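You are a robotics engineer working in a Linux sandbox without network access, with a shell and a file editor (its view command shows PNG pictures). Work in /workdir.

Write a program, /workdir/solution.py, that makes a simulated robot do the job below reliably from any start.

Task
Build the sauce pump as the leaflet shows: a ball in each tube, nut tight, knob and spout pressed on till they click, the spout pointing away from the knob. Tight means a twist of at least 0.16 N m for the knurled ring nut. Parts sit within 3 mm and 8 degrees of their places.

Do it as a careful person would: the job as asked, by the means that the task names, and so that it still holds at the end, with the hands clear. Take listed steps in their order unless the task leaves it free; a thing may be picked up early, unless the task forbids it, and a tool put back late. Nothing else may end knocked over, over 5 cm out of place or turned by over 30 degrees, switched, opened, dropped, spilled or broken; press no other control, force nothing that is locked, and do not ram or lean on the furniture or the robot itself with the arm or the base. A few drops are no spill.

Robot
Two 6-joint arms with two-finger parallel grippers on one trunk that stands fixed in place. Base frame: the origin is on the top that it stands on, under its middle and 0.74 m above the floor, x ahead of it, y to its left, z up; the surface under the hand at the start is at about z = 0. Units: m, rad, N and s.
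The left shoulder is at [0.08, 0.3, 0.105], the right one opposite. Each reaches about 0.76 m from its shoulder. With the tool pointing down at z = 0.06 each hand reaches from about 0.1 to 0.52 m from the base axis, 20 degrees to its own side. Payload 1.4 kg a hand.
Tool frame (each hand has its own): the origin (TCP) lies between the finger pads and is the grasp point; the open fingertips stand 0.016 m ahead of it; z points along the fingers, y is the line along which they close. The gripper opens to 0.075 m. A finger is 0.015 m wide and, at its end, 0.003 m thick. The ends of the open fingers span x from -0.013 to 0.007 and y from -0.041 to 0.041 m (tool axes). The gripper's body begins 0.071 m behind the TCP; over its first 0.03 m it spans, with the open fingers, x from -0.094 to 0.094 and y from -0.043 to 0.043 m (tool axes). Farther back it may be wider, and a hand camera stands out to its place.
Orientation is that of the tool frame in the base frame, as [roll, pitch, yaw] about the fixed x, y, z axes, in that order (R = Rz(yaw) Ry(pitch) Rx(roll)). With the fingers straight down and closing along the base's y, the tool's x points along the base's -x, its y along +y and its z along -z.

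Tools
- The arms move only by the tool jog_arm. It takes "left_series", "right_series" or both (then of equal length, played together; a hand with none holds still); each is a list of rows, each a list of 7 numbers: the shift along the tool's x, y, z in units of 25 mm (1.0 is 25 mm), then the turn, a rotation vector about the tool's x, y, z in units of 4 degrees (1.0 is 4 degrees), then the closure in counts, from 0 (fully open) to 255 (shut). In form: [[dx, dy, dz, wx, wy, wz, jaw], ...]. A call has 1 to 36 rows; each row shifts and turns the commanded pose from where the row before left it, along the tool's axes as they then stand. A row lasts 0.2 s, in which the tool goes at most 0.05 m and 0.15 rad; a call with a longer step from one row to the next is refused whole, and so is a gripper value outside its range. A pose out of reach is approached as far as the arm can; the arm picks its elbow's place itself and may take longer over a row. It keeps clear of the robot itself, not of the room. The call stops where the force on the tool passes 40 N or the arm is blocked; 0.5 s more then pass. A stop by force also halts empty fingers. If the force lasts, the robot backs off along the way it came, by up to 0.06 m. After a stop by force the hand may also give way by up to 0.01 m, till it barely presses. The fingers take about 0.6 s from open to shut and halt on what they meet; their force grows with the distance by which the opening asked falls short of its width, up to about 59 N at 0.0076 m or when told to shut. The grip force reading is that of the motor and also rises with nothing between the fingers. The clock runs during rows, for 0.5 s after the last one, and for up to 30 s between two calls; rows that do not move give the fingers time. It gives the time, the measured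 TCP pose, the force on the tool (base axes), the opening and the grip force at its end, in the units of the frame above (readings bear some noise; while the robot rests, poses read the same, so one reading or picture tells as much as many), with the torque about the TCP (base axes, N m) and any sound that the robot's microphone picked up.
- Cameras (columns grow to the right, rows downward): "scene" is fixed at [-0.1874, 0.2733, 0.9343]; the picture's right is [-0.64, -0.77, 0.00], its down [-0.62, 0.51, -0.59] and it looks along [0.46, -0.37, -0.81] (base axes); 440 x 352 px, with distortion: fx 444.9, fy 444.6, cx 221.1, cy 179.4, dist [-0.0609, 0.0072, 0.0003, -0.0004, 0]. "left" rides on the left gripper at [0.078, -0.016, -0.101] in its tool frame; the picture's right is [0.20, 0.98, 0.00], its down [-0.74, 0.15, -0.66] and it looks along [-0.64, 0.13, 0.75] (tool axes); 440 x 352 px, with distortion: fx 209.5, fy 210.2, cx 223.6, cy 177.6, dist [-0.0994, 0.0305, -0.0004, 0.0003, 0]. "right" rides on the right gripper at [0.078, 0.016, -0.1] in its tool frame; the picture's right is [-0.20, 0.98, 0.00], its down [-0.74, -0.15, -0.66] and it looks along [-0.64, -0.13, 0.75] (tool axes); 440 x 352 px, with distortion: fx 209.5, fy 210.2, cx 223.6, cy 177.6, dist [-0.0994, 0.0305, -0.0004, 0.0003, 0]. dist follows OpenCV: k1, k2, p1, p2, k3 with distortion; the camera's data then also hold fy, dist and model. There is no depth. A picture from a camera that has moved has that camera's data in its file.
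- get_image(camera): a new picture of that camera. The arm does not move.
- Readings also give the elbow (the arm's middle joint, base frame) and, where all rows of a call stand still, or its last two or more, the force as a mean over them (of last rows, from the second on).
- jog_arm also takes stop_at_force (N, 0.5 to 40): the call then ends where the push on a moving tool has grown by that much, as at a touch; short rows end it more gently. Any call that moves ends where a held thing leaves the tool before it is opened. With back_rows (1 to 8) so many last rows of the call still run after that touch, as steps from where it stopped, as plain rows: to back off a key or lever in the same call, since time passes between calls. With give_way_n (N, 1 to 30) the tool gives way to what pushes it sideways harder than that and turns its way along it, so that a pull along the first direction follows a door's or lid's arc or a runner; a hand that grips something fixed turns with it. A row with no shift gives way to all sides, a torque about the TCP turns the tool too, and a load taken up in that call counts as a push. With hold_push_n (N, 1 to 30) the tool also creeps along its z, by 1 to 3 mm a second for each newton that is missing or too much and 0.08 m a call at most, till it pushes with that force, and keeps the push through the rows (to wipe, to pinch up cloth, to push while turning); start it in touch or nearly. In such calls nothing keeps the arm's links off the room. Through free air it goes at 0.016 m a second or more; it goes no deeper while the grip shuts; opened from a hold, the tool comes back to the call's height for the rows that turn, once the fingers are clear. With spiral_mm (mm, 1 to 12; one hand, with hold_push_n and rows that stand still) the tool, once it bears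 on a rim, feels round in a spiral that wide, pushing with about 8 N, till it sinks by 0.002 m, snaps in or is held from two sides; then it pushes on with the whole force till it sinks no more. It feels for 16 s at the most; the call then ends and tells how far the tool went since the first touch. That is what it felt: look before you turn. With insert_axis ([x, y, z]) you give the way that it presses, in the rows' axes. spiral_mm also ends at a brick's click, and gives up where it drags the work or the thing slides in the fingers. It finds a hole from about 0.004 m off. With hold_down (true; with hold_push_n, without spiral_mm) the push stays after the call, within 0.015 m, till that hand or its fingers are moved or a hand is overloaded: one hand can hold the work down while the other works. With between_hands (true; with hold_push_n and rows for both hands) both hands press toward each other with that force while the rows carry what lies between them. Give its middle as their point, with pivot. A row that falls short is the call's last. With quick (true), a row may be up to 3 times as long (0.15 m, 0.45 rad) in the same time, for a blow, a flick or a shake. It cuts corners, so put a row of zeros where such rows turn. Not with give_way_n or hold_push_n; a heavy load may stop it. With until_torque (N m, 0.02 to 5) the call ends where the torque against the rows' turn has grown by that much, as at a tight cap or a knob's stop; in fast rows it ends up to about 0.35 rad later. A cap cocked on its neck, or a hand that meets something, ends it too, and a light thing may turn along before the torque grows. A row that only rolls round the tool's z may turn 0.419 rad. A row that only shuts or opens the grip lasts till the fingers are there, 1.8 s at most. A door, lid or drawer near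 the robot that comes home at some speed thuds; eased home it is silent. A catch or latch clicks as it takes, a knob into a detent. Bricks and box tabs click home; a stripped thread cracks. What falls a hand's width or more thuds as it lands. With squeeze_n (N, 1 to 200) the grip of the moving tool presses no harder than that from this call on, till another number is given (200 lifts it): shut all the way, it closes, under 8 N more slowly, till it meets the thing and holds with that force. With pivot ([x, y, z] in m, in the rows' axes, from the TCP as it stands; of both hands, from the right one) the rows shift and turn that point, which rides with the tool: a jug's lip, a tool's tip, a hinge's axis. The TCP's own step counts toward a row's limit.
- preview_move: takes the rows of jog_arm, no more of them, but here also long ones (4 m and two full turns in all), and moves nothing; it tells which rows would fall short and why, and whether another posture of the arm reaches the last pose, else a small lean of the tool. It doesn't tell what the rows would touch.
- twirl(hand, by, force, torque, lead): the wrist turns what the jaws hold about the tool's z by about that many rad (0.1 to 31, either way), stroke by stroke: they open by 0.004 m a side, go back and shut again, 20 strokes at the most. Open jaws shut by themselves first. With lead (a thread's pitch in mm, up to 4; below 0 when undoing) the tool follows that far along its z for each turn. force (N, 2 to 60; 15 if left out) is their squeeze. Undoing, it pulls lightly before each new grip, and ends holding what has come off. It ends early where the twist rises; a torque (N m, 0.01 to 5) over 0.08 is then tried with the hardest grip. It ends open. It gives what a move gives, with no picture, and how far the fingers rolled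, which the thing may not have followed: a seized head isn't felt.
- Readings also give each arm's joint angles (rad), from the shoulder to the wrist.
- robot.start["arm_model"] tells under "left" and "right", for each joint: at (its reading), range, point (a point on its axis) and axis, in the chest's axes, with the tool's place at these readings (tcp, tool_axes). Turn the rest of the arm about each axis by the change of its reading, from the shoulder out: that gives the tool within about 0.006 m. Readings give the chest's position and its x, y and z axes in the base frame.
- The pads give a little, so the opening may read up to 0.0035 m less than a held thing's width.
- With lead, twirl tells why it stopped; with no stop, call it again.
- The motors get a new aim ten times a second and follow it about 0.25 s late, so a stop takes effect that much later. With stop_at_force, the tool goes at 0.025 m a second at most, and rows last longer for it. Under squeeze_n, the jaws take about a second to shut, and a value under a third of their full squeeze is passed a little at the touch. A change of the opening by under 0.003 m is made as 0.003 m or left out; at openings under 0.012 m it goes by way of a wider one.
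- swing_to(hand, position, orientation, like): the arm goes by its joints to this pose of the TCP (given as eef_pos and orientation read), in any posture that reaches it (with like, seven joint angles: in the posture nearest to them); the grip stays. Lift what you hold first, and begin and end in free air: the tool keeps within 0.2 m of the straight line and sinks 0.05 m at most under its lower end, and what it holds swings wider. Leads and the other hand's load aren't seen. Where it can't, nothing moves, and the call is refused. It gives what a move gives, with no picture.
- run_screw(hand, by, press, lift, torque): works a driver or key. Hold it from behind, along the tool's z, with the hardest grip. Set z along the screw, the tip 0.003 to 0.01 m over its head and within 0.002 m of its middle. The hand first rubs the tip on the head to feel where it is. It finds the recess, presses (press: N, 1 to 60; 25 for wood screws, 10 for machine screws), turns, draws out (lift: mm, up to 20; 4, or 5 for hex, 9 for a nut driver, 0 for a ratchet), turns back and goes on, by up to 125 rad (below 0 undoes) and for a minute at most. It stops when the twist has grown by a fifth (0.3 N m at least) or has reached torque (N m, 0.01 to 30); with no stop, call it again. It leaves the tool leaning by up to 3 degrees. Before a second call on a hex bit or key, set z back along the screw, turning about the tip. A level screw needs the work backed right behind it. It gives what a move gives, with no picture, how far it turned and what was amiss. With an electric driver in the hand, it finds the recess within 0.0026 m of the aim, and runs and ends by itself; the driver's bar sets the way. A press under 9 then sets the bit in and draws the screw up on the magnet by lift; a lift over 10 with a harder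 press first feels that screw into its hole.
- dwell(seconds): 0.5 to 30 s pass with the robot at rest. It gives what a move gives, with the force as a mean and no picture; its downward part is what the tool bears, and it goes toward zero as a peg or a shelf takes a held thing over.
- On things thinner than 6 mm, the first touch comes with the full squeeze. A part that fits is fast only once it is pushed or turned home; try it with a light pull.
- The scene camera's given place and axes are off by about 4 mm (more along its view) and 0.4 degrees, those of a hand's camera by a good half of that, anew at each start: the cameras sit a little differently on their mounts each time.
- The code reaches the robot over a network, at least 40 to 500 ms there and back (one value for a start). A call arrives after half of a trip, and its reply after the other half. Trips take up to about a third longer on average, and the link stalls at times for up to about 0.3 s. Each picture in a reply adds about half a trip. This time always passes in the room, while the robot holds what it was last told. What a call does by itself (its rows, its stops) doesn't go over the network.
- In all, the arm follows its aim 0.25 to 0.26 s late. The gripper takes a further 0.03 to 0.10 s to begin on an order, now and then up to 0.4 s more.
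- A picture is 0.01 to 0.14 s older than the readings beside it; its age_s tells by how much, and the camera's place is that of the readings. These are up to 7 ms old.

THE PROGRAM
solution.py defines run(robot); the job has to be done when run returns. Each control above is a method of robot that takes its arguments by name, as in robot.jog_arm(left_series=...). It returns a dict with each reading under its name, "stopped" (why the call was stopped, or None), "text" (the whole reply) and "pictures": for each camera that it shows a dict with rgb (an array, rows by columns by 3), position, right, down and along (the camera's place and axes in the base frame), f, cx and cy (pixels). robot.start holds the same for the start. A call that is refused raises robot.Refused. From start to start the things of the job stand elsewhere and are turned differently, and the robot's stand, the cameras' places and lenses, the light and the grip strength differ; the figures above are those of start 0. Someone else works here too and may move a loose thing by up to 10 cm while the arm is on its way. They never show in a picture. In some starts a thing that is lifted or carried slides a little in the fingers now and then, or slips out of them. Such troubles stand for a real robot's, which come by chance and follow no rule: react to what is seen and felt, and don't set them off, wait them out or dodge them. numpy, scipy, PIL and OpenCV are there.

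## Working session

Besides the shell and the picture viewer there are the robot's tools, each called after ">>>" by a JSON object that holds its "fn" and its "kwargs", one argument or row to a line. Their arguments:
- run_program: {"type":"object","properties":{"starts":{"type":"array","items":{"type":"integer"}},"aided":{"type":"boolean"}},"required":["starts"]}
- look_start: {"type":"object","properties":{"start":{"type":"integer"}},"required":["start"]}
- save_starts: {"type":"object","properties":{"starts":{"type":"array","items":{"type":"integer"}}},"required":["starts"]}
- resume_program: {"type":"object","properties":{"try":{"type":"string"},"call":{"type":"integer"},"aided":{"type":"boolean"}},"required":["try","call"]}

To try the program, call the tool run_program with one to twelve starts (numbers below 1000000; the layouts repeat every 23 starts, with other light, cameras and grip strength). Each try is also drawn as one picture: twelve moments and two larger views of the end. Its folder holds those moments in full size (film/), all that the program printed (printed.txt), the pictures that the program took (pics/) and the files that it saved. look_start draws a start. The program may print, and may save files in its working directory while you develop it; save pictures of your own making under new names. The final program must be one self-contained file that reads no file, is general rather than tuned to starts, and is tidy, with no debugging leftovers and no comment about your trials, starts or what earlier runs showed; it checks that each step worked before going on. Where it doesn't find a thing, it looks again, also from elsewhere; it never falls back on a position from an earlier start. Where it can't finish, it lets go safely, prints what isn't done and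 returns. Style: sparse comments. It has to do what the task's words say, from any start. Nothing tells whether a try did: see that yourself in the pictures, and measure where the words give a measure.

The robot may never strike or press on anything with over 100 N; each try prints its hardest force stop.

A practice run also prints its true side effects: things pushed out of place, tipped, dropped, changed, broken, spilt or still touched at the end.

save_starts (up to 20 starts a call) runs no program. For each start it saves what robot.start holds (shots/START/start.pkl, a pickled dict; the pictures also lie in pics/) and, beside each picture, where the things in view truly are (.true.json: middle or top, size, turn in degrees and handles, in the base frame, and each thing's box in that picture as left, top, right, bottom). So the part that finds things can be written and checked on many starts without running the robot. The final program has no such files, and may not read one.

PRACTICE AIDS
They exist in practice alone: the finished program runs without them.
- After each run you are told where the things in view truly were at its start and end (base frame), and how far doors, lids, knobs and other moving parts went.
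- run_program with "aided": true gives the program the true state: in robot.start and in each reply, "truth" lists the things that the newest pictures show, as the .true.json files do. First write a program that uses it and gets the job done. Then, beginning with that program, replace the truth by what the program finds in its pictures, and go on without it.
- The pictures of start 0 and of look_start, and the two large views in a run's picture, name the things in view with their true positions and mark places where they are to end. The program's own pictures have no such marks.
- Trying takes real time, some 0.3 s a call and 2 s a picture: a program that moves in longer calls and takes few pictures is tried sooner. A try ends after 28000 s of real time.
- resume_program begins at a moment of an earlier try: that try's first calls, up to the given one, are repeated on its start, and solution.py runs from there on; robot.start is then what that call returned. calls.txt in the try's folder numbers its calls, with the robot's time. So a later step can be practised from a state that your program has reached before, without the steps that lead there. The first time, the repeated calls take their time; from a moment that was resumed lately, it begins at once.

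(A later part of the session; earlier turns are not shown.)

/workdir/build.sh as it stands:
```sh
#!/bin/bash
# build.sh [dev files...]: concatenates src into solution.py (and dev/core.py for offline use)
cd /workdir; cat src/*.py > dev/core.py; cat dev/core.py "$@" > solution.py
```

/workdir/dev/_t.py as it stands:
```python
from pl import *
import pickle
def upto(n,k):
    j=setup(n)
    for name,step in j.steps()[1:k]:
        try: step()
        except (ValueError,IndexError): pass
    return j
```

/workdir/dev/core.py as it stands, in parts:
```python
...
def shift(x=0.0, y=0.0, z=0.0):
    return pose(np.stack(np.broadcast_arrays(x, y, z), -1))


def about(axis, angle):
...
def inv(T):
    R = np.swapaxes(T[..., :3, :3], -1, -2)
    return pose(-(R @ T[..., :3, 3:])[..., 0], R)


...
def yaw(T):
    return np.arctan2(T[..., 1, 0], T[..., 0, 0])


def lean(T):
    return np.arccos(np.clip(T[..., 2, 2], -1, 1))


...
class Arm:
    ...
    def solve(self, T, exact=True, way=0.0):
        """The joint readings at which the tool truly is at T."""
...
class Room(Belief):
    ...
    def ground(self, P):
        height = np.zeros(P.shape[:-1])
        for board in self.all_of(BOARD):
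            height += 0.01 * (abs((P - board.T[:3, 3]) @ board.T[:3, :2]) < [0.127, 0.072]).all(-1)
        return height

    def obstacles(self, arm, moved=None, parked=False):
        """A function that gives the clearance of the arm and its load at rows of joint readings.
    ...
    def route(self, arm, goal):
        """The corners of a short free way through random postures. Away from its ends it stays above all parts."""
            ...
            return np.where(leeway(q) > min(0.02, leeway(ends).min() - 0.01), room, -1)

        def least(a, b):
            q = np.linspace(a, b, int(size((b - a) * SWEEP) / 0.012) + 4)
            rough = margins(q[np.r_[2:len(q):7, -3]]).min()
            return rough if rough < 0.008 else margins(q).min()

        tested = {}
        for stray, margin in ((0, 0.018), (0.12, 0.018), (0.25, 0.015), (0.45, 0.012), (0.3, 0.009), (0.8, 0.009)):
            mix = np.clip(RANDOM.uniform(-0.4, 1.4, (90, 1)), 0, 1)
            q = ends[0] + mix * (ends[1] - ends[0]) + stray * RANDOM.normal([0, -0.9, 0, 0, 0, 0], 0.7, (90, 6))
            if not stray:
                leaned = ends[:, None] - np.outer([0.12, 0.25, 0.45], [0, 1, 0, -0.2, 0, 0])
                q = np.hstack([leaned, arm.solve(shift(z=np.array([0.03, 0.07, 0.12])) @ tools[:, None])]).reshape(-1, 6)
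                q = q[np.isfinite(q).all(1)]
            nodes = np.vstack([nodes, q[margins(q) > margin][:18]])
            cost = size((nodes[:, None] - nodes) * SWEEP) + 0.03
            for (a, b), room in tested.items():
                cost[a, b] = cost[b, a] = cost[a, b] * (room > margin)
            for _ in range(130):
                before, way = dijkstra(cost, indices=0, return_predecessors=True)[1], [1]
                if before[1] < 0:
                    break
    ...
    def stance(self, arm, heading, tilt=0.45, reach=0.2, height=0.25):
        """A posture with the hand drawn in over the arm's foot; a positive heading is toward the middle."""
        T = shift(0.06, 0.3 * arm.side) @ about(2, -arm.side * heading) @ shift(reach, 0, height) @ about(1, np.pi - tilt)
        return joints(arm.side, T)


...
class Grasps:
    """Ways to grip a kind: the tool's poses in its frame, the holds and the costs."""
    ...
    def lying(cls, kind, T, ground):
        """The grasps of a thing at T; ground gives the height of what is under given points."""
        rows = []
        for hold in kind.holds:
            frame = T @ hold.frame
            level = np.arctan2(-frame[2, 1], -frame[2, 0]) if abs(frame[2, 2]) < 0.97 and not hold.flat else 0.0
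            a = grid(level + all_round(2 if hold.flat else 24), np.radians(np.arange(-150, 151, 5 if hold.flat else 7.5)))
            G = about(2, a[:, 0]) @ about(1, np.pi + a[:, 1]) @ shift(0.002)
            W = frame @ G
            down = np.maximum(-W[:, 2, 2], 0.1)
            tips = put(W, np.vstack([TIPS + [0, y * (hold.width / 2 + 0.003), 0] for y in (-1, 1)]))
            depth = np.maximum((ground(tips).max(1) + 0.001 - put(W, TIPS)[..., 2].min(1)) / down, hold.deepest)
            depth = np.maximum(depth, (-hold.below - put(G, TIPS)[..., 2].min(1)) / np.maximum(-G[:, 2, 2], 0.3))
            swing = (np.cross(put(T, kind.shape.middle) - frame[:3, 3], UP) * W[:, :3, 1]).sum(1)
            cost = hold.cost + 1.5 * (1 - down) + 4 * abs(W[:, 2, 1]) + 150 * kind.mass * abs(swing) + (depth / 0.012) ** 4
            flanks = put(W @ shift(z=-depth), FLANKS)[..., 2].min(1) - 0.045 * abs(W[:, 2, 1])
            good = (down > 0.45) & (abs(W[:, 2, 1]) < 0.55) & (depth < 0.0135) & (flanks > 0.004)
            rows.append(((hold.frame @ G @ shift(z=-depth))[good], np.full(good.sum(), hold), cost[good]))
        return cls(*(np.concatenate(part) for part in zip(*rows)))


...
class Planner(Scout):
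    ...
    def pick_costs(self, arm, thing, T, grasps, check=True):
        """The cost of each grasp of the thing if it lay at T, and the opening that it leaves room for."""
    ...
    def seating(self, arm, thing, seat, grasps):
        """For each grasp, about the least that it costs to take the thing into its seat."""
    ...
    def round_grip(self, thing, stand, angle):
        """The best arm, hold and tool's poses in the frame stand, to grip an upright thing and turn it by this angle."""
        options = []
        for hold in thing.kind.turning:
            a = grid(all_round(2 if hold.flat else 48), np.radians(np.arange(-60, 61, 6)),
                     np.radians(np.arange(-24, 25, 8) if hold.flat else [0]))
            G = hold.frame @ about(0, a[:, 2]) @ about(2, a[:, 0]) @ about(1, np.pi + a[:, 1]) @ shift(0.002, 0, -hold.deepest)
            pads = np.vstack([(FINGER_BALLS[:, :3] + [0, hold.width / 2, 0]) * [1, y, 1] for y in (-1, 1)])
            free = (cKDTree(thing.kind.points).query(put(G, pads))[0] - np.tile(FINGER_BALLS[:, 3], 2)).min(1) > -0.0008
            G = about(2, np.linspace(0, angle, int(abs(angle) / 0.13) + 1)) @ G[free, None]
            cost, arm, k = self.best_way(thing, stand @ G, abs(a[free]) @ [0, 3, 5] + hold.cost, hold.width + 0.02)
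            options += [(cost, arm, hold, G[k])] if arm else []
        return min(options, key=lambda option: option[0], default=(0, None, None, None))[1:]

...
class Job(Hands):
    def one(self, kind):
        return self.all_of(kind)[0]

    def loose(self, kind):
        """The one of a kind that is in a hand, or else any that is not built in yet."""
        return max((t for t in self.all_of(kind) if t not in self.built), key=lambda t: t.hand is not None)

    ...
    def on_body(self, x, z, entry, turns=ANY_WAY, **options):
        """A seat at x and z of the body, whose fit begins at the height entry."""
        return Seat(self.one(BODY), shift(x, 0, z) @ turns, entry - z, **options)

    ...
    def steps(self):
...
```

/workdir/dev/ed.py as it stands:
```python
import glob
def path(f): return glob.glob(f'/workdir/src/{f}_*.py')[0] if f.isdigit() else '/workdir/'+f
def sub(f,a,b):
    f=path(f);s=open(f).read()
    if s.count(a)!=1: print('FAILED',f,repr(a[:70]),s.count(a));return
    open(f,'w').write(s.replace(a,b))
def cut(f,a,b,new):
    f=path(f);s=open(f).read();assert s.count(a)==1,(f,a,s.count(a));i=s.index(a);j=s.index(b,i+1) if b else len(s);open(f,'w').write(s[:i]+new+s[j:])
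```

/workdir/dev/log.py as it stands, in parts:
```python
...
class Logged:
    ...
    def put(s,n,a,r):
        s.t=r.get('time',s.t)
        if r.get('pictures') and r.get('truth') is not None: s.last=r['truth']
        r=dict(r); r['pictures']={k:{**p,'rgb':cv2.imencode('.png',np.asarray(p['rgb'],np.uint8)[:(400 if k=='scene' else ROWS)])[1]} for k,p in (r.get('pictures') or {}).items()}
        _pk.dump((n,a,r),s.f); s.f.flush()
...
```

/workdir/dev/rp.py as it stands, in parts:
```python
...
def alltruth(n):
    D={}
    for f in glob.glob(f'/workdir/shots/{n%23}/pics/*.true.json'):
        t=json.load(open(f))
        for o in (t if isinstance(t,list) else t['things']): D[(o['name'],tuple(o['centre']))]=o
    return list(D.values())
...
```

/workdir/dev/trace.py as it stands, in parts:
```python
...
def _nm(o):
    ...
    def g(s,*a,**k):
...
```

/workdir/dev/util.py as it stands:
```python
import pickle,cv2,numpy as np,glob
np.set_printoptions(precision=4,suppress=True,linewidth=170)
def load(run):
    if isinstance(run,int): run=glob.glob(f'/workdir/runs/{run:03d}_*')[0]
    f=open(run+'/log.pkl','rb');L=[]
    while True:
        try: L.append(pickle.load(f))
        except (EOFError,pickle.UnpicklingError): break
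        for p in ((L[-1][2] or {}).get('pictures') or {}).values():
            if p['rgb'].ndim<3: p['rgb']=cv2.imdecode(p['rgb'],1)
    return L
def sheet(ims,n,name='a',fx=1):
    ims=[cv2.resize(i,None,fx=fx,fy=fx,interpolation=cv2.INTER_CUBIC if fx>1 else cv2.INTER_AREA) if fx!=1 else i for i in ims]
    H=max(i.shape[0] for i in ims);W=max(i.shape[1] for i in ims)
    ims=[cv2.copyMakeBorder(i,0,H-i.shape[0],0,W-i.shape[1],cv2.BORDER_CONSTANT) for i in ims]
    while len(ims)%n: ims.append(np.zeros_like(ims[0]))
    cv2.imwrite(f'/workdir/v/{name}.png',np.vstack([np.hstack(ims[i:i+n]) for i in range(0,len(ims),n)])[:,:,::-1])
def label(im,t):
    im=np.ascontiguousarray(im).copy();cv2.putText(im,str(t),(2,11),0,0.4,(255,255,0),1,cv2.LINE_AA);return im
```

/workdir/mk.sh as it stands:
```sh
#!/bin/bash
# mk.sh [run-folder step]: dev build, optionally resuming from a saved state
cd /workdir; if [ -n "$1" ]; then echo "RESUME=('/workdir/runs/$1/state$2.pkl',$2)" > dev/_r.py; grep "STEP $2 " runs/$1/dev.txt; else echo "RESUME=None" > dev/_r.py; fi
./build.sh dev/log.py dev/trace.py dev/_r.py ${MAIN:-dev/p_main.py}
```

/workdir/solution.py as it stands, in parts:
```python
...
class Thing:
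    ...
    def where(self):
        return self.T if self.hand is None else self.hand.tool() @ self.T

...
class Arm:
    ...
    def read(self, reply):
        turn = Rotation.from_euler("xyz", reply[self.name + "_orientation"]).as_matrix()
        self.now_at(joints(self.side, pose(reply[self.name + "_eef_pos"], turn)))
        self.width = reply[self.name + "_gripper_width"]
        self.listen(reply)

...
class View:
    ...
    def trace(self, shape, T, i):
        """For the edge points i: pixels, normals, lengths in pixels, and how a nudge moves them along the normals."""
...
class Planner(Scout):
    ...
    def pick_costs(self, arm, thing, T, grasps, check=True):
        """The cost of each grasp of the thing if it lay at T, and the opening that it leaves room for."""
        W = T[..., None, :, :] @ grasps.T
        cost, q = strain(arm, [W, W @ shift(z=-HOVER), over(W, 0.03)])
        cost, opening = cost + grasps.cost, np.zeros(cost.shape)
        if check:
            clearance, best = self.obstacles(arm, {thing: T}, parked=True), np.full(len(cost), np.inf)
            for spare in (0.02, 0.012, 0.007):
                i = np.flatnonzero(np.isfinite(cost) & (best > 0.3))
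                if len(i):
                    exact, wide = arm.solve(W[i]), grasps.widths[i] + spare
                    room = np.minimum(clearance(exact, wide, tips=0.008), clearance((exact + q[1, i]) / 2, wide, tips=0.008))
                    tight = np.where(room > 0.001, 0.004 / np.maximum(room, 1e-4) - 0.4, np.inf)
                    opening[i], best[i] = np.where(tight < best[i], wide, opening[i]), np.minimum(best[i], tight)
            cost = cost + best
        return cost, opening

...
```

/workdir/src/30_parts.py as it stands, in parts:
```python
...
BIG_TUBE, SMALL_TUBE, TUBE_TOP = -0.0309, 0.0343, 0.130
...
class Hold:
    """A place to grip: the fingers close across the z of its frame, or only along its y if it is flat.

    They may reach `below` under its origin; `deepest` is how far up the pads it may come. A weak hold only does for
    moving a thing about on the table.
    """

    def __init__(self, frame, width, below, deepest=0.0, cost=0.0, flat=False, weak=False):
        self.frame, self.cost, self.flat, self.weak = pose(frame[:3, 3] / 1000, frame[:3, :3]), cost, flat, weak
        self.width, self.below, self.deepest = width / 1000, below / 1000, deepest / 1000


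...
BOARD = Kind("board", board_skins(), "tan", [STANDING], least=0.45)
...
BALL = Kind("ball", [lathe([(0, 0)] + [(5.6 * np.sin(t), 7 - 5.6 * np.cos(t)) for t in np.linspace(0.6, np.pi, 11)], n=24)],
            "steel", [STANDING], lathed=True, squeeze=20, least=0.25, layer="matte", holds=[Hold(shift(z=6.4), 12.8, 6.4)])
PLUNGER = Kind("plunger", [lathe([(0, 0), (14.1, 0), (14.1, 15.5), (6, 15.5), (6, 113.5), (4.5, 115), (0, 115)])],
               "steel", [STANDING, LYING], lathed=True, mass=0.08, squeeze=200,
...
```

```bash
cd /workdir; cat /tmp/a1.txt; dev/py - <<'E'
from ed import *
sub('70','''((0, 0.018), (0.12, 0.018), (0.25, 0.015), (0.45, 0.012), (0.3, 0.009), (0.8, 0.009)):''','''((0, 0.018), (0.12, 0.018), (0.25, 0.015), (0.45, 0.012), (0.3, 0.009), (0.8, 0.009), (0.2, 0.004)):''')
sub('70','''                q = np.hstack([leaned, arm.solve(shift(z=np.array([0.03, 0.07, 0.12])) @ tools[:, None])]).reshape(-1, 6)
''','''                steps = np.array([0.03, 0.07, 0.12])
                backed = np.hstack([shift(z=steps) @ tools[:, None], tools[:, None] @ shift(z=-steps[:2])])
                q = np.hstack([leaned, arm.solve(backed)]).reshape(-1, 6)
''')
E
./build.sh;dev/py - <<'E'
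from _t import *
import traceback
j=upto(16,14);a=j.arms[1]
for k in range(3):
    try: print(j.route(a,j.stance(a,-.4)).round(2))
    except Trouble: print('no')
j=upto(15,3)
for t in j.things: print(t.kind.name,t.T[:3,3].round(3),np.degrees(yaw(t.T)).round())
t=j.loose(BALL);seat=j.on_body(SMALL_TUBE,TUBE_TOP,TUBE_TOP);g=Grasps.lying(BALL,t.T,j.ground)
for a in j.arms:
    c,o=j.pick_costs(a,t,t.T,g);c0,_=j.pick_costs(a,t,t.T,g,False);print(a.name,np.isfinite(c).sum(),np.isfinite(c0).sum(),c.min(),np.isfinite(j.seating(a,t,seat,g)).sum())
E
```

```text
[[-0.32 -0.96  2.58  1.42  0.66  1.7 ]
 [-0.15 -0.6   1.79  1.48  1.16 -0.17]
 [-0.4  -0.38  1.62  1.45  1.57  0.  ]]
[[-0.32 -0.96  2.58  1.42  0.66  1.7 ]
 [-0.14 -0.65  1.85  1.48  1.6  -0.12]
 [-0.4  -0.38  1.62  1.45  1.57  0.  ]]
[[-0.32 -0.96  2.58  1.42  0.66  1.7 ]
 [-0.29 -0.83  2.34  1.5   0.87  1.22]
 [-0.4  -0.38  1.62  1.45  1.57  0.  ]]
crock [ 0.177 -0.086  0.   ] 47.0
body [ 0.177 -0.086  0.008] 47.0
ball [ 0.526 -0.507  0.   ] 0.0
spring [ 0.429 -0.273  0.01 ] 10.0
plunger [0.331 0.073 0.   ] -57.0
lid [0.444 0.325 0.   ] 12.0
collar [ 0.576 -0.31   0.   ] 70.0
collar [ 0.248 -0.427  0.   ] 167.0
nut [0.245 0.061 0.   ] -109.0
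knob [ 0.524 -0.23   0.   ] -75.0
spout [ 0.373 -0.057  0.018] -52.0
board [ 0.471 -0.388  0.   ] -65.0
leaflet [ 0.637 -0.023  0.   ] -75.0
left 0 0 inf 2
right 0 2 inf 2
```

```bash
cd /workdir; cat /tmp/a1.txt; dev/py - <<'E'
from rp import *
for n in (15,38,2,25):
  print(n,[(o['name'],np.round(o['centre'],3).tolist(),round(o['yaw']),round(o['tilt'])) for o in alltruth(n) if n%23==2 or o['name'] in('ball','board') or 'ball' in o['name'] or 'board' in o['name']])
ims=[cv2.resize(cv2.imread(f'/workdir/shots/{n}/pics/000_scene.png'),None,fx=2,fy=2,interpolation=cv2.INTER_CUBIC) for n in (15,2)]
cv2.imwrite('/workdir/v/a.png',np.hstack(ims))
E
```

```text
12 bod:r22 bal:r8 bal:? spr:r15 plu:r30 lid:l45 nut:r22 nut:R-90r12 fir:r22 sec:r22 kno:r22 kno:R-0r24 spo:r22~,r60 spo:P130r30,R-0r18P han: 50
11 bod:r22 bal:r15 bal:? spr:r22 plu:r22 lid:l0~,l35 nut:r22 nut:R-90r12 fir:r22 sec:r22 kno:r22 kno:R-0r24 spo:r60 spo:P130r30,R0r18P han: 40
15 [('valve ball', [0.356, -0.196, 0.007], 119, 0), ('valve ball', [0.526, -0.507, 0.007], -104, 0), ('parts board', [0.471, -0.388, 0.014], -65, 0)]
38 [('valve ball', [0.356, -0.196, 0.007], 119, 0), ('valve ball', [0.526, -0.507, 0.007], -104, 0), ('parts board', [0.471, -0.388, 0.014], -65, 0)]
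2 [('sauce crock', [0.491, 0.14, 0.055], -137, 0), ('pump body', [0.688, 0.406, 0.065], -103, 0), ('valve ball', [0.346, 0.283, 0.007], 72, 0), ('pump spring', [0.158, 0.259, 0.025], -152, 0), ('plunger', [0.639, 0.244, 0.058], 164, 0), ('pump lid', [0.824, 0.197, 0.009], 120, 0), ('portion collar', [0.325, -0.044, 0.007], -8, 0), ('portion collar', [0.375, 0.214, 0.007], 76, 0), ('knurled ring nut', [0.486, 0.305, 0.012], -125, 0), ('pump knob', [0.368, 0.011, 0.016], -135, 0), ('pump spout', [0.245, 0.311, 0.013], -150, 106), ('parts board', [0.217, 0.067, 0.014], -158, 0), ('leaflet', [0.543, -0.142, 0.133], -165, 0)]
25 [('sauce crock', [0.491, 0.14, 0.055], -137, 0), ('pump body', [0.688, 0.406, 0.065], -103, 0), ('valve ball', [0.346, 0.283, 0.007], 72, 0), ('pump spring', [0.158, 0.259, 0.025], -152, 0), ('plunger', [0.639, 0.244, 0.058], 164, 0), ('pump lid', [0.824, 0.197, 0.009], 120, 0), ('portion collar', [0.325, -0.044, 0.007], -8, 0), ('portion collar', [0.375, 0.214, 0.007], 76, 0), ('knurled ring nut', [0.486, 0.305, 0.012], -125, 0), ('pump knob', [0.368, 0.011, 0.016], -135, 0), ('pump spout', [0.245, 0.311, 0.013], -150, 106), ('parts board', [0.217, 0.067, 0.014], -158, 0), ('leaflet', [0.543, -0.142, 0.133], -165, 0)]
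```

View /workdir/v/a.png

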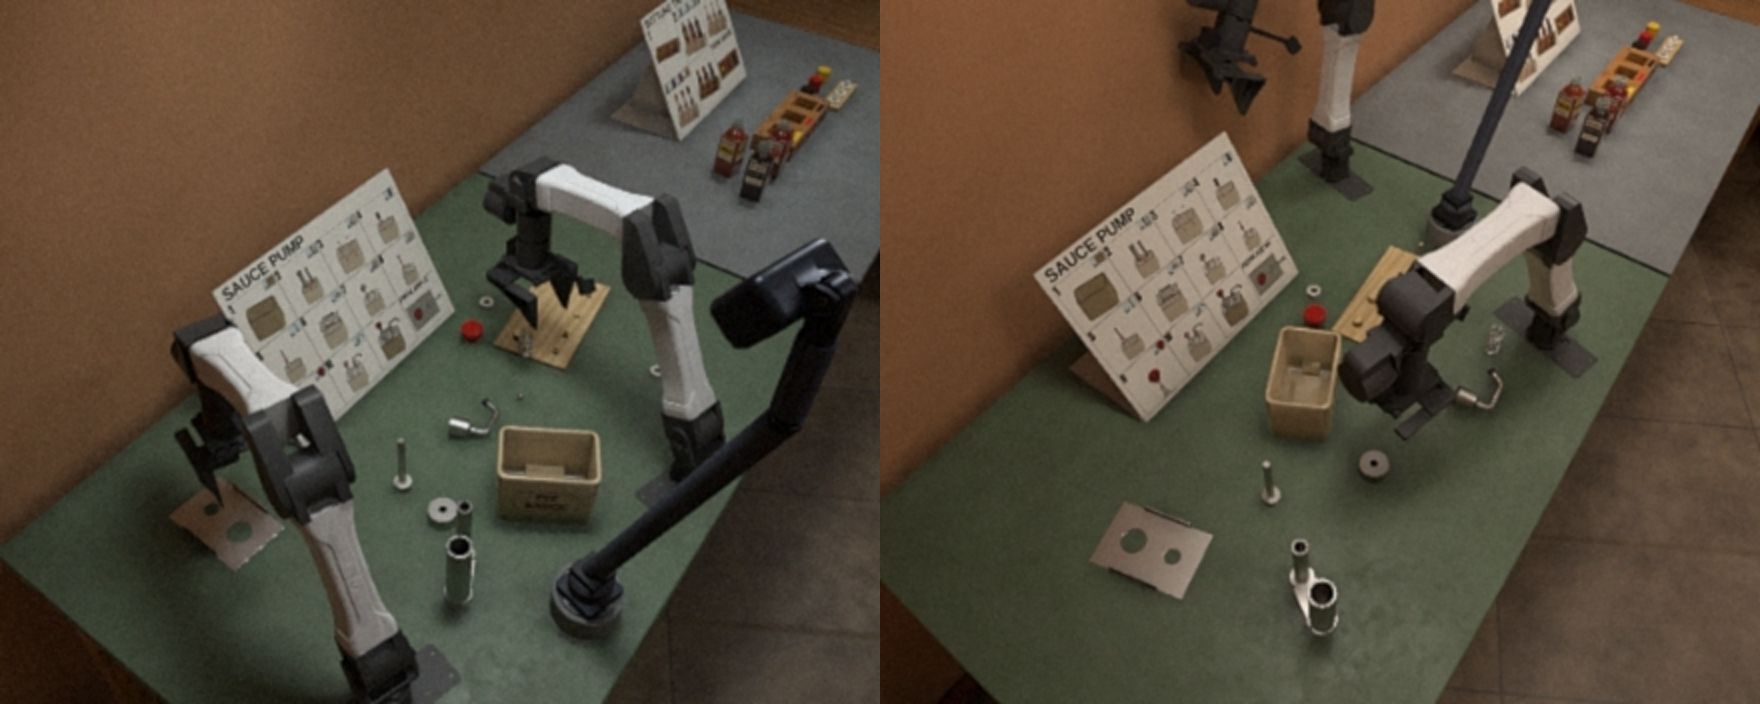

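```bash
cd /workdir; dev/py - <<'E'
from ed import *
sub('30','''    They may reach `below` under its origin; `deepest` is how far up the pads it may come. A weak hold only does for
    moving a thing about on the table.
''','''    They may reach `below` under its origin; `deepest` is how far up the pads it may come, and `aside` how far off
    the tool's axis. A weak hold only does for moving a thing about on the table.
''')
sub('30','cost=0.0, flat=False, weak=False):','cost=0.0, flat=False, weak=False, aside=2.0):')
sub('30','self.width, self.below, self.deepest = width / 1000, below / 1000, deepest / 1000','self.width, self.below, self.deepest, self.aside = np.array([width, below, deepest, aside]) / 1000')
sub('30','''layer="matte", holds=[Hold(shift(z=6.4), 12.8, 6.4)])''','''layer="matte",
            holds=[Hold(shift(z=6.4), 12.8, 6.4), Hold(shift(z=6.4), 12.8, 6.4, cost=3, aside=-2.6)])''')
sub('85','about(1, np.pi + a[:, 1]) @ shift(0.002)\n','about(1, np.pi + a[:, 1]) @ shift(hold.aside)\n')
sub('85','shift(0.002, 0, -hold.deepest)','shift(hold.aside, 0, -hold.deepest)')
sub('70','[0.127, 0.072]','[0.126, 0.071]')
E
./build.sh; dev/py - <<'E'
from _t import *
j=upto(15,3)
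t=j.loose(BALL);seat=j.on_body(SMALL_TUBE,TUBE_TOP,TUBE_TOP);g=Grasps.lying(BALL,t.T,j.ground)
print(put(inv(j.one(BOARD).T),t.T[:3,3]))
for a in j.arms:
    c,o=j.pick_costs(a,t,t.T,g);c0,_=j.pick_costs(a,t,t.T,g,False);print(a.name,np.isfinite(c).sum(),np.isfinite(c0).sum(),c.min(),np.isfinite(j.seating(a,t,seat,g)).sum(),len(c))
W=t.T@g.T;print(np.c_[np.degrees(yaw(W)),180-np.degrees(lean(W)),g.cost,c0,j.obstacles(a)(np.nan_to_num(a.solve(W)),.025,tips=.008)*1000].round(1)[np.isfinite(c0)])
E
cat dev/trace.py dev/log.py
```

```text
[ 0.131 -0.     0.   ]
left 0 0 inf 40 45
right 0 31 inf 43 45
[[105.   22.5   1.7   2.2  -0.5]
 [120.   22.5   1.7   2.1  -1.2]
 [120.   15.    1.2   2.   -1. ]
 [135.   22.5   1.7   2.1  -0.6]
 [180.   45.    4.4   5.6  -0.6]
 [ 90.   45.    4.4   6.2  -3.4]
 [ 90.   37.5   4.2   5.6   0. ]
 [ 90.   30.    4.1   5.   -0.1]
 [ 90.   22.5   4.    4.9  -0.3]
 [105.   45.    4.4   5.9 -15.3]
 [105.   37.5   4.2   5.3  -1.1]
 [105.   30.    4.1   4.8  -1.6]
 [105.   22.5   4.    4.5  -1.2]
 [120.   45.    4.4   5.7  -4.2]
 [120.   37.5   4.2   5.2  -0.8]
 [120.   30.    4.1   4.7  -0.6]
 [120.   22.5   4.    4.4  -0.1]
 [120.   15.    3.8   4.9   0.5]
 [135.   45.    4.4   5.6  -4.2]
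 [135.   37.5   4.2   5.1  -0.1]
 [135.   30.    4.1   4.6  -0. ]
 [135.   22.5   4.    4.4  -0. ]
 [135.   15.    3.8   4.7  -0.5]
 [150.   45.    4.4   5.5  -4.2]
 [150.   37.5   4.2   5.   -0.3]
 [150.   30.    4.1   4.6  -0.1]
 [150.   22.5   4.    4.3  -0.3]
 [150.   15.    3.8   4.6  -0.5]
 [165.   45.    4.4   5.5  -0.1]
 [165.   37.5   4.2   5.   -0. ]
 [165.   30.    4.1   4.6  -0.1]]

_out=None;_R=None;_depth=[0]
def say(*a):
    global _out
    if _out is None: _out=open('dev.txt','w')
    print(f'{_R.n:4d} {_R.t:6.1f} {_time.process_time():5.1f}',' '*_depth[0],*a,file=_out,flush=True)
def _nm(o):
    if isinstance(o,Thing): return o.kind.name
    if isinstance(o,(Kind,Arm)): return o.name
    if isinstance(o,(float,np.floating)): return f'{o:.3f}'
    if isinstance(o,(int,bool,np.bool_,np.integer,str)) or o is None: return str(o)
    if isinstance(o,tuple): return '('+' '.join(map(_nm,o))+')'
    if isinstance(o,np.ndarray) and o.shape==(4,4): return f'T{(o[:3,3]*1000).round(1)}l{np.degrees(lean(o)):.0f}y{np.degrees(yaw(o)):.0f}'
    if isinstance(o,Seat): return 'seat' if o.base else 'spare'
    return '.'
def _wrap(cls,name,after=None,enter=False):
    f=getattr(cls,name)
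    def g(s,*a,**k):
        if enter: say('>',name,*map(_nm,a))
        _depth[0]+=1
        try: r=f(s,*a,**k)
        except Trouble as e:
            _depth[0]-=1
            if not getattr(e,'told',0): say('!!',name,e);e.told=1
            raise
        _depth[0]-=1
        if not enter or r is not None: say(name,*map(_nm,a),'=',_nm(r),*(after(s,r,*a) if after else ()))
        return r
    setattr(cls,name,g)
_sup={};_fit=fit
def fit(items,S):
    r=_fit(items,S)
    for it,x,s,l in zip(items,r[0],r[3],r[4]): _sup[it[1]]=(s,l,size(x[:3])*1000,r[5])
    return r
_obs=Belief.observe
def _observe(s,view,things,sure=0):
    _sup.clear();r=_obs(s,view,things,sure)
    if not sure: view.note=getattr(view,'note','')+' '+' '.join(f"{t.kind.name[:4]}{'+' if ok else '-'}{_sup[t.kind.shape][0]*100:.0f}"+(f'/{_sup[t.kind.shape][2]:.1f}mm' if len(things)==1 else '') for t,ok in r.items())
    if not hasattr(view,'n'): view.n=_R.n
    _pk.dump((view.n,view.T,[(t.kind.name,t.where()) for t in s.things],view.free.shape),_shots);_shots.flush()
    return r
Belief.observe=_observe
_wrap(Scout,'look',lambda s,r,*a:[getattr(s.views[-1],'note',''),f'P{s.share(s.views[-1],s.pump())[0]*100:.0f}',*(['held',_nm(a[0].held.T)] if a[0].held else [])])
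_wrap(Scout,'best_guess');_wrap(Belief,'calibrate',lambda s,r,V:[round(sum(v.found for v in V)),sum(v.found>0 for v in V),len(V)]);_wrap(Planner,'plan',lambda s,r,*a:[_nm(r[1])])
_wrap(Arm,'reach',lambda s,r,T,*a:['miss',(gap(s.tool(),T)[:3]*1000).round(1),'bias',(s.bias*1000).round()])
_wrap(Arm,'set_jaw',lambda s,r,*a:['w',round(s.width*1000,1)])
_wrap(Hands,'height');_wrap(Hands,'stroke');_wrap(Hands,'wiggle');_wrap(Job,'tube_holds');_wrap(Planner,'round_grip',lambda s,r,*a:[_nm(r[1][0]),len(r[1])] if r[0] else []);_wrap(Hands,'swivel');_wrap(Job,'peer',enter=True);_wrap(Scout,'look_over',enter=True)
for _n in ('inspect',): _wrap(Job,_n,enter=True)
for _n in ('locate','pick','lower','sink','release','press'):
    if hasattr(Hands,_n): _wrap(Hands,_n,enter=True)
_rf=Belief.refit
def _refit(s,view,things,*a,**k):
    b=s.share(view,things)[0];T=things[0].T;r=_rf(s,view,things,*a,**k)
    if r: say('REFIT',things[0].kind.name,f'{b:.2f}>{s.share(view,things)[0]:.2f}',(gap(T,things[0].T)*[1000,1000,1000,57,57,57]).round(1))
    _pk.dump((view.n if hasattr(view,'n') else _R.n,view.T,[(t.kind.name,t.where()) for t in s.things],view.free.shape),_shots)
    return r
Belief.refit=_refit
_read=Arm.read
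def _rd(s,reply):
    _read(s,reply)
    if _R and (reply.get('stopped') or any(w in reply['text'].lower() for w in ('sound','click','thud','hear','crack'))): say('TEXT',reply.get('stopped'),[l for l in reply['text'].splitlines() if l.startswith('heard')])
Arm.read=_rd
def start_dev(robot,resume=None):
    global _R,_shots
    _R=Logged(robot);_shots=open('shots.pkl','wb')
    return Job(_R) if resume is None else undump(resume,_R)
def truth_line():
    return ' | '.join(f"{KINDS[o['name']].name} {o['centre'][:2]} {o['foot_top_z']} y{o['yaw']:.0f} t{o['tilt']}" for o in getattr(_R,'last',[]) if o['name'] in KINDS and o['foot_top_z'][1]>.012 and KINDS[o['name']] not in(LEAFLET,BOARD) and any(size(np.subtract(o['centre'],p['centre'])[:2])<.08 for p in _R.last if p['name']=='sauce crock'))

import pickle as _pk, time as _time, traceback as _tb, os as _os
np.set_printoptions(precision=3,suppress=True,linewidth=200)
class Logged:
    def __init__(s,robot):
        s.r=robot; s.start=robot.start; s.Refused=robot.Refused; s.f=open('log.pkl','wb'); s.n=0; s.t=0; s.truth={}; s.put('start',{},robot.start)
    def put(s,n,a,r):
        s.t=r.get('time',s.t)
        if r.get('pictures') and r.get('truth') is not None: s.last=r['truth']
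        r=dict(r); r['pictures']={k:{**p,'rgb':cv2.imencode('.png',np.asarray(p['rgb'],np.uint8)[:(400 if k=='scene' else ROWS)])[1]} for k,p in (r.get('pictures') or {}).items()}
        _pk.dump((n,a,r),s.f); s.f.flush()
    def __getattr__(s,n):
        def f(**a):
            r=getattr(s.r,n)(**a); s.n+=1; s.put(n,a,r); return r
        return f
KINDS={'sauce crock':CROCK,'pump body':BODY,'plunger':PLUNGER,'pump lid':LID,'knurled ring nut':NUT,'portion collar':COLLAR,'pump knob':KNOB,'valve ball':BALL,'parts board':BOARD,'leaflet':LEAFLET,'pump spring':SPRING,'pump spout':SPOUT}
def tpose(o): return shift(*o['centre'][:2],o['foot_top_z'][0])@about(2,np.radians(o['yaw']))
def _named():
    D={k:v for k,v in globals().items() if isinstance(v,(type,Kind,Shape))}
    for k,v in list(D.items()):
        if isinstance(v,Kind):
            D[k+'.shape']=v.shape
            for i,h in enumerate(v.holds): D[f'{k}.h{i}']=h
    for k in ('FINGERS','STOUT_FINGERS'):
        for i,h in enumerate(globals()[k]): D[f'{k}{i}']=h
    return D
def dump(job,path):
    ids={id(v):k for k,v in _named().items() if not(isinstance(v,type) and v.__module__!=Kind.__module__)};ids[id(job.robot)]='robot'
    class P(_pk.Pickler):
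        def persistent_id(s,o): return ids.get(id(o))
    views,job.views=job.views,job.views[-2:]
    with open(path,'wb') as f: P(f).dump(job)
    job.views=views
def undump(path,robot):
    D=_named();D['robot']=robot
    class U(_pk.Unpickler):
        def persistent_load(s,k): return D[k]
    return U(open(path,'rb')).load()
```

```bash
cd /workdir; dev/py - <<'E'
from ed import *
sub('85','tight = np.where(room > 0.001, 0.004 / np.maximum(room, 1e-4) - 0.4, np.inf)','tight = np.where(room > -0.001, 0.01 / np.maximum(room + 0.002, 0.001) - 0.85, np.inf)')
sub('dev/trace.py',"[_nm(r[1][0]),len(r[1])]","[_nm(r[2][0]),len(r[2]),r[1].cost]")
sub('dev/trace.py',"for _n in ('inspect',)","for _n in ('inspect','swing')")
sub('dev/log.py',"enumerate(v.holds)","enumerate([*v.holds,*v.turning])")
E
./build.sh; dev/py pl.py 15; ./mk.sh; python3 -c "import ast;ast.parse(open('solution.py').read())"
```

```text
15 bod:l30 bal:r8 bal:r22 spr:r22 plu:l30 lid:l10~,l30 nut:r22 nut:R-90r12 fir:r22 sec:r22 kno:r22 kno:R0r24 spo:r22~,l75 spo:R20r18F han: 55
```

>>> {"fn": "run_program", "kwargs": {
  "starts": [3,4,5,6,8,9,11,12],
  "aided": true
}}

```text
start 3: the program ran to its end; ended at 1361 s after 639 calls; force stops 0; side effects: none; picture: runs/024_start3/film.png
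truly, at the start (base frame, m): sauce crock middle [0.32, -0.086, 0.055], turned -69.0 degrees; pump body middle [0.187, 0.0, 0.065], turned -154.0 degrees; valve ball middle [0.382, -0.311, 0.017], turned -142.0 degrees; pump spring middle [0.51, -0.461, 0.025], turned -92.0 degrees; plunger middle [0.365, 0.1, 0.058], turned -94.0 degrees; pump lid middle [0.387, 0.268, 0.009], turned -149.0 degrees; portion collar middle [0.467, -0.436, 0.017], turned -119.0 degrees; portion collar middle [0.463, -0.201, 0.007], turned -155.0 degrees; knurled ring nut middle [0.238, 0.136, 0.012], turned 45.0 degrees; pump knob middle [0.527, -0.237, 0.016], turned -50.0 degrees; pump spout middle [0.296, -0.361, 0.025], turned 159.0 degrees; parts board middle [0.393, -0.361, 0.014], turned -78.0 degrees; leaflet middle [0.637, -0.023, 0.133], turned -75.0 degrees
truly, at the end (base frame, m): sauce crock middle [0.32, -0.086, 0.055], turned -69.0 degrees; pump body middle [0.32, -0.087, 0.073], turned 111.0 degrees; plunger middle [0.331, -0.116, 0.148], turned -96.0 degrees; pump lid middle [0.322, -0.089, 0.119], turned 110.0 degrees; portion collar middle [0.331, -0.116, 0.166], turned 10.0 degrees; portion collar middle [0.331, -0.116, 0.153], turned -130.0 degrees; knurled ring nut middle [0.331, -0.116, 0.134], turned 25.0 degrees; pump knob middle [0.527, -0.237, 0.016], turned -50.0 degrees; pump spout middle [0.296, -0.361, 0.025], turned 158.0 degrees; parts board middle [0.393, -0.361, 0.014], turned -78.0 degrees; leaflet middle [0.637, -0.023, 0.133], turned -75.0 degrees
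failed second collar
cpu 131 calls 639 ['2:crock has moved', '3:knob has moved', '6:lid has moved', '10:collar is not in its place', '10:collar has moved', '10:right hand meets something', '10:right hand meets something', '10:collar has moved']

start 4: the program ran to its end; ended at 1078 s after 558 calls; force stops 0; side effects: none; picture: runs/024_start4/film.png
truly, at the start (base frame, m): sauce crock middle [0.338, -0.092, 0.055], turned -93.0 degrees; pump body middle [0.242, 0.153, 0.065], turned 47.0 degrees; pump spring middle [0.234, -0.198, 0.025], turned 24.0 degrees; plunger middle [0.372, 0.101, 0.058], turned -39.0 degrees; pump lid middle [0.367, 0.275, 0.009], turned 66.0 degrees; portion collar middle [0.212, -0.317, 0.007], turned -89.0 degrees; portion collar middle [0.333, -0.257, 0.007], turned -65.0 degrees; knurled ring nut middle [0.285, 0.037, 0.012], turned 42.0 degrees; pump knob middle [0.494, -0.201, 0.016], turned -84.0 degrees; pump spout middle [0.486, -0.353, 0.015], turned -172.0 degrees; parts board middle [0.435, -0.395, 0.014], turned -84.0 degrees; leaflet middle [0.639, -0.025, 0.133], turned -74.0 degrees
truly, at the end (base frame, m): sauce crock middle [0.338, -0.092, 0.055], turned -94.0 degrees; pump body middle [0.338, -0.092, 0.073], turned 84.0 degrees; plunger middle [0.335, -0.123, 0.148], turned -68.0 degrees; pump lid middle [0.339, -0.093, 0.119], turned 86.0 degrees; portion collar middle [0.335, -0.123, 0.166], turned -98.0 degrees; portion collar middle [0.335, -0.123, 0.153], turned -6.0 degrees; knurled ring nut middle [0.335, -0.123, 0.134], turned 30.0 degrees; pump knob middle [0.335, -0.123, 0.209], turned -119.0 degrees; pump spout middle [0.486, -0.353, 0.015], turned -172.0 degrees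; leaflet middle [0.639, -0.025, 0.133], turned -74.0 degrees; parts board middle [0.435, -0.395, 0.014], turned -84.0 degrees
failed spout on
cpu 111 calls 558 ['11:board has moved', '13:and can take the spout to its place', '13:and can take the spout to its place', '13:and can take the spout to its place', '13:and can take the spout to its place', '13:and can take the spout to its place', '13:and can take the spout to its place', '13:and can take the spout to its place']

start 5: the program ran to its end; ended at 2200 s after 929 calls; force stops 0; side effects: none; picture: runs/024_start5/film.png
truly, at the start (base frame, m): sauce crock middle [0.354, -0.182, 0.055], turned -60.0 degrees; pump body middle [0.248, -0.062, 0.065], turned 158.0 degrees; valve ball middle [0.591, -0.389, 0.007], turned 95.0 degrees; valve ball middle [0.325, -0.5, 0.007], turned 72.0 degrees; pump spring middle [0.187, -0.192, 0.025], turned -61.0 degrees; plunger middle [0.321, 0.018, 0.058], turned -72.0 degrees; pump lid middle [0.413, 0.22, 0.009], turned -171.0 degrees; portion collar middle [0.584, -0.51, 0.007], turned 66.0 degrees; portion collar middle [0.292, -0.325, 0.007], turned 13.0 degrees; knurled ring nut middle [0.247, 0.181, 0.012], turned -52.0 degrees; pump knob middle [0.528, -0.307, 0.016], turned -62.0 degrees; pump spout middle [0.402, -0.625, 0.013], turned -87.0 degrees; parts board middle [0.435, -0.455, 0.014], turned -85.0 degrees
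truly, at the end (base frame, m): sauce crock middle [0.354, -0.182, 0.055], turned -60.0 degrees; pump body middle [0.353, -0.181, 0.073], turned 121.0 degrees; plunger middle [0.368, -0.208, 0.148], turned -109.0 degrees; pump lid middle [0.353, -0.184, 0.119], turned 120.0 degrees; portion collar middle [0.368, -0.208, 0.166], turned 108.0 degrees; portion collar middle [0.368, -0.208, 0.153], turned -80.0 degrees; knurled ring nut middle [0.368, -0.208, 0.134], turned -104.0 degrees; pump knob middle [0.368, -0.208, 0.209], turned -47.0 degrees; pump spout middle [0.318, -0.125, 0.158], turned 122.0 degrees; parts board middle [0.434, -0.452, 0.014], turned -85.0 degrees
cpu 153 calls 929 ['4:collar has moved']

start 6: the program ran to its end; ended at 1599 s after 797 calls; force stops 0; side effects: none; picture: runs/024_start6/film.png
truly, at the start (base frame, m): sauce crock middle [0.141, -0.14, 0.055], turned -28.0 degrees; pump body middle [0.213, -0.024, 0.065], turned -10.0 degrees; pump spring middle [0.537, -0.35, 0.025], turned 178.0 degrees; plunger middle [0.337, 0.028, 0.058], turned -61.0 degrees; pump lid middle [0.405, 0.231, 0.009], turned -61.0 degrees; portion collar middle [0.214, -0.526, 0.007], turned -28.0 degrees; portion collar middle [0.373, -0.289, 0.007], turned -7.0 degrees; knurled ring nut middle [0.142, 0.075, 0.012], turned -138.0 degrees; pump knob middle [0.334, -0.183, 0.016], turned 39.0 degrees; pump spout middle [0.353, -0.448, 0.016], turned -64.0 degrees; parts board middle [0.458, -0.448, 0.014], turned -67.0 degrees; leaflet middle [0.627, -0.126, 0.133], turned -74.0 degrees
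truly, at the end (base frame, m): sauce crock middle [0.142, -0.14, 0.055], turned -28.0 degrees; plunger middle [0.116, -0.125, 0.148], turned -24.0 degrees; pump lid middle [0.142, -0.14, 0.119], turned -29.0 degrees; portion collar middle [0.116, -0.125, 0.166], turned -157.0 degrees; portion collar middle [0.116, -0.125, 0.153], turned 29.0 degrees; knurled ring nut middle [0.116, -0.125, 0.134], turned 159.0 degrees; pump knob middle [0.116, -0.125, 0.209], turned 79.0 degrees; pump spout middle [0.201, -0.173, 0.158], turned -29.0 degrees; parts board middle [0.458, -0.448, 0.014], turned -67.0 degrees
cpu 155 calls 797 ['1:crock has moved', '6:left hand meets something', '6:lid is not quite where it was', '9:spout has moved', '13:spout has moved', '13:right hand meets something', '13:right hand meets something']

start 8: the program ran to its end; ended at 1440 s after 711 calls; force stops 0; side effects: none; picture: runs/024_start8/film.png
truly, at the start (base frame, m): sauce crock middle [0.359, -0.099, 0.055], turned -75.0 degrees; pump body middle [0.098, 0.045, 0.065], turned 148.0 degrees; valve ball middle [0.37, -0.479, 0.007], turned 117.0 degrees; pump spring middle [0.31, -0.323, 0.035], turned -93.0 degrees; plunger middle [0.323, 0.118, 0.058], turned -52.0 degrees; pump lid middle [0.354, 0.324, 0.009], turned 27.0 degrees; portion collar middle [0.349, -0.393, 0.017], turned -78.0 degrees; portion collar middle [0.524, -0.355, 0.007], turned 9.0 degrees; knurled ring nut middle [0.298, 0.04, 0.012], turned -151.0 degrees; pump knob middle [0.481, -0.192, 0.016], turned -50.0 degrees; pump spout middle [0.249, -0.309, 0.018], turned -120.0 degrees; parts board middle [0.322, -0.319, 0.014], turned -53.0 degrees; leaflet middle [0.637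, -0.023, 0.133], turned -75.0 degrees
truly, at the end (base frame, m): sauce crock middle [0.359, -0.099, 0.055], turned -75.0 degrees; pump body middle [0.359, -0.1, 0.073], turned 103.0 degrees; plunger middle [0.366, -0.131, 0.148], turned -83.0 degrees; pump lid middle [0.36, -0.102, 0.119], turned 104.0 degrees; portion collar middle [0.366, -0.131, 0.153], turned -74.0 degrees; portion collar middle [0.365, -0.131, 0.166], turned 51.0 degrees; knurled ring nut middle [0.366, -0.131, 0.134], turned -151.0 degrees; pump knob middle [0.366, -0.131, 0.209], turned -81.0 degrees; pump spout middle [0.343, -0.037, 0.158], turned 106.0 degrees; parts board middle [0.324, -0.317, 0.014], turned -54.0 degrees
cpu 141 calls 711 ['1:body has moved', '6:lid has moved']

start 9: the program ran to its end; ended at 1767 s after 702 calls; force stops 0; side effects: none; picture: runs/024_start9/film.png
truly, at the start (base frame, m): sauce crock middle [0.23, -0.119, 0.055], turned 179.0 degrees; pump body middle [0.212, 0.102, 0.065], turned -42.0 degrees; valve ball middle [0.331, -0.209, 0.007], turned 50.0 degrees; valve ball middle [0.401, -0.096, 0.007], turned -127.0 degrees; pump spring middle [0.528, -0.407, 0.035], turned 147.0 degrees; plunger middle [0.324, 0.109, 0.058], turned -70.0 degrees; pump lid middle [0.357, 0.253, 0.009], turned -158.0 degrees; portion collar middle [0.382, -0.165, 0.007], turned 112.0 degrees; portion collar middle [0.289, -0.476, 0.007], turned 70.0 degrees; knurled ring nut middle [0.149, 0.007, 0.012], turned -75.0 degrees; pump knob middle [0.498, -0.201, 0.016], turned -57.0 degrees; pump spout middle [0.454, -0.305, 0.03], turned -15.0 degrees; parts board middle [0.437, -0.359, 0.014], turned -68.0 degrees; leaflet middle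 [0.637, -0.023, 0.133], turned -75.0 degrees
truly, at the end (base frame, m): sauce crock middle [0.23, -0.119, 0.055], turned 179.0 degrees; pump body middle [0.231, -0.119, 0.073], turned -4.0 degrees; plunger middle [0.2, -0.117, 0.148], turned -102.0 degrees; pump lid middle [0.23, -0.12, 0.119], turned -2.0 degrees; portion collar middle [0.2, -0.117, 0.153], turned 97.0 degrees; portion collar middle [0.2, -0.117, 0.166], turned 161.0 degrees; knurled ring nut middle [0.2, -0.117, 0.134], turned -93.0 degrees; pump knob middle [0.2, -0.117, 0.209], turned -35.0 degrees; pump spout middle [0.296, -0.123, 0.158], turned -2.0 degrees; parts board middle [0.437, -0.359, 0.014], turned -68.0 degrees
cpu 134 calls 702 []

start 11: the program ran to its end; ended at 1910 s after 789 calls; force stops 0; side effects: none; picture: runs/024_start11/film.png
truly, at the start (base frame, m): sauce crock middle [0.306, -0.118, 0.055], turned 134.0 degrees; pump body middle [0.135, -0.007, 0.065], turned -31.0 degrees; valve ball middle [0.454, -0.286, 0.017], turned -130.0 degrees; pump spring middle [0.372, -0.503, 0.025], turned -125.0 degrees; plunger middle [0.295, 0.098, 0.058], turned -52.0 degrees; pump lid middle [0.297, 0.295, 0.009], turned -152.0 degrees; portion collar middle [0.595, -0.306, 0.007], turned 127.0 degrees; portion collar middle [0.568, -0.455, 0.017], turned -85.0 degrees; knurled ring nut middle [0.204, 0.098, 0.012], turned 25.0 degrees; pump knob middle [0.294, -0.281, 0.016], turned 62.0 degrees; pump spout middle [0.213, -0.366, 0.013], turned -177.0 degrees; parts board middle [0.492, -0.383, 0.014], turned -57.0 degrees; leaflet middle [0.637, -0.03, 0.133], turned -73.0 degrees
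truly, at the end (base frame, m): sauce crock middle [0.306, -0.118, 0.055], turned 133.0 degrees; pump body middle [0.307, -0.119, 0.073], turned -48.0 degrees; plunger middle [0.286, -0.096, 0.148], turned -60.0 degrees; pump lid middle [0.305, -0.119, 0.119], turned -49.0 degrees; portion collar middle [0.286, -0.096, 0.153], turned 178.0 degrees; portion collar middle [0.286, -0.096, 0.166], turned -30.0 degrees; knurled ring nut middle [0.286, -0.096, 0.134], turned -9.0 degrees; pump knob middle [0.286, -0.096, 0.209], turned 115.0 degrees; pump spout middle [0.351, -0.168, 0.158], turned -48.0 degrees; parts board middle [0.492, -0.383, 0.014], turned -58.0 degrees
cpu 180 calls 789 ['1:ball has moved', '3:knob has moved', '13:spout has moved']

start 12: the program ran to its end; ended at 1531 s after 758 calls; force stops 0; side effects: none; picture: runs/024_start12/film.png
truly, at the start (base frame, m): sauce crock middle [0.359, -0.17, 0.055], turned -75.0 degrees; pump body middle [0.29, -0.027, 0.065], turned 29.0 degrees; valve ball middle [0.467, -0.26, 0.007], turned 58.0 degrees; pump spring middle [0.189, -0.147, 0.025], turned -80.0 degrees; plunger middle [0.409, 0.046, 0.058], turned -53.0 degrees; pump lid middle [0.372, 0.235, 0.009], turned -3.0 degrees; portion collar middle [0.234, -0.222, 0.007], turned 6.0 degrees; portion collar middle [0.239, -0.292, 0.007], turned 153.0 degrees; knurled ring nut middle [0.221, 0.044, 0.012], turned -32.0 degrees; pump knob middle [0.524, -0.301, 0.016], turned -75.0 degrees; pump spout middle [0.559, -0.45, 0.013], turned -64.0 degrees; parts board middle [0.429, -0.425, 0.014], turned -75.0 degrees; leaflet middle [0.637, -0.093, 0.133], turned -75.0 degrees
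truly, at the end (base frame, m): sauce crock middle [0.359, -0.17, 0.055], turned -75.0 degrees; pump body middle [0.359, -0.172, 0.073], turned -77.0 degrees; pump lid middle [0.358, -0.172, 0.119], turned -76.0 degrees; portion collar middle [0.352, -0.141, 0.166], turned 41.0 degrees; portion collar middle [0.352, -0.141, 0.153], turned 114.0 degrees; knurled ring nut middle [0.352, -0.141, 0.134], turned -81.0 degrees; pump knob middle [0.352, -0.141, 0.209], turned -49.0 degrees; pump spout middle [0.375, -0.236, 0.158], turned -75.0 degrees; parts board middle [0.429, -0.425, 0.014], turned -75.0 degrees
cpu 198 calls 758 ['3:knob has moved', '13:spout has moved', '13:right hand meets something', '13:right arm finds no free way']
```

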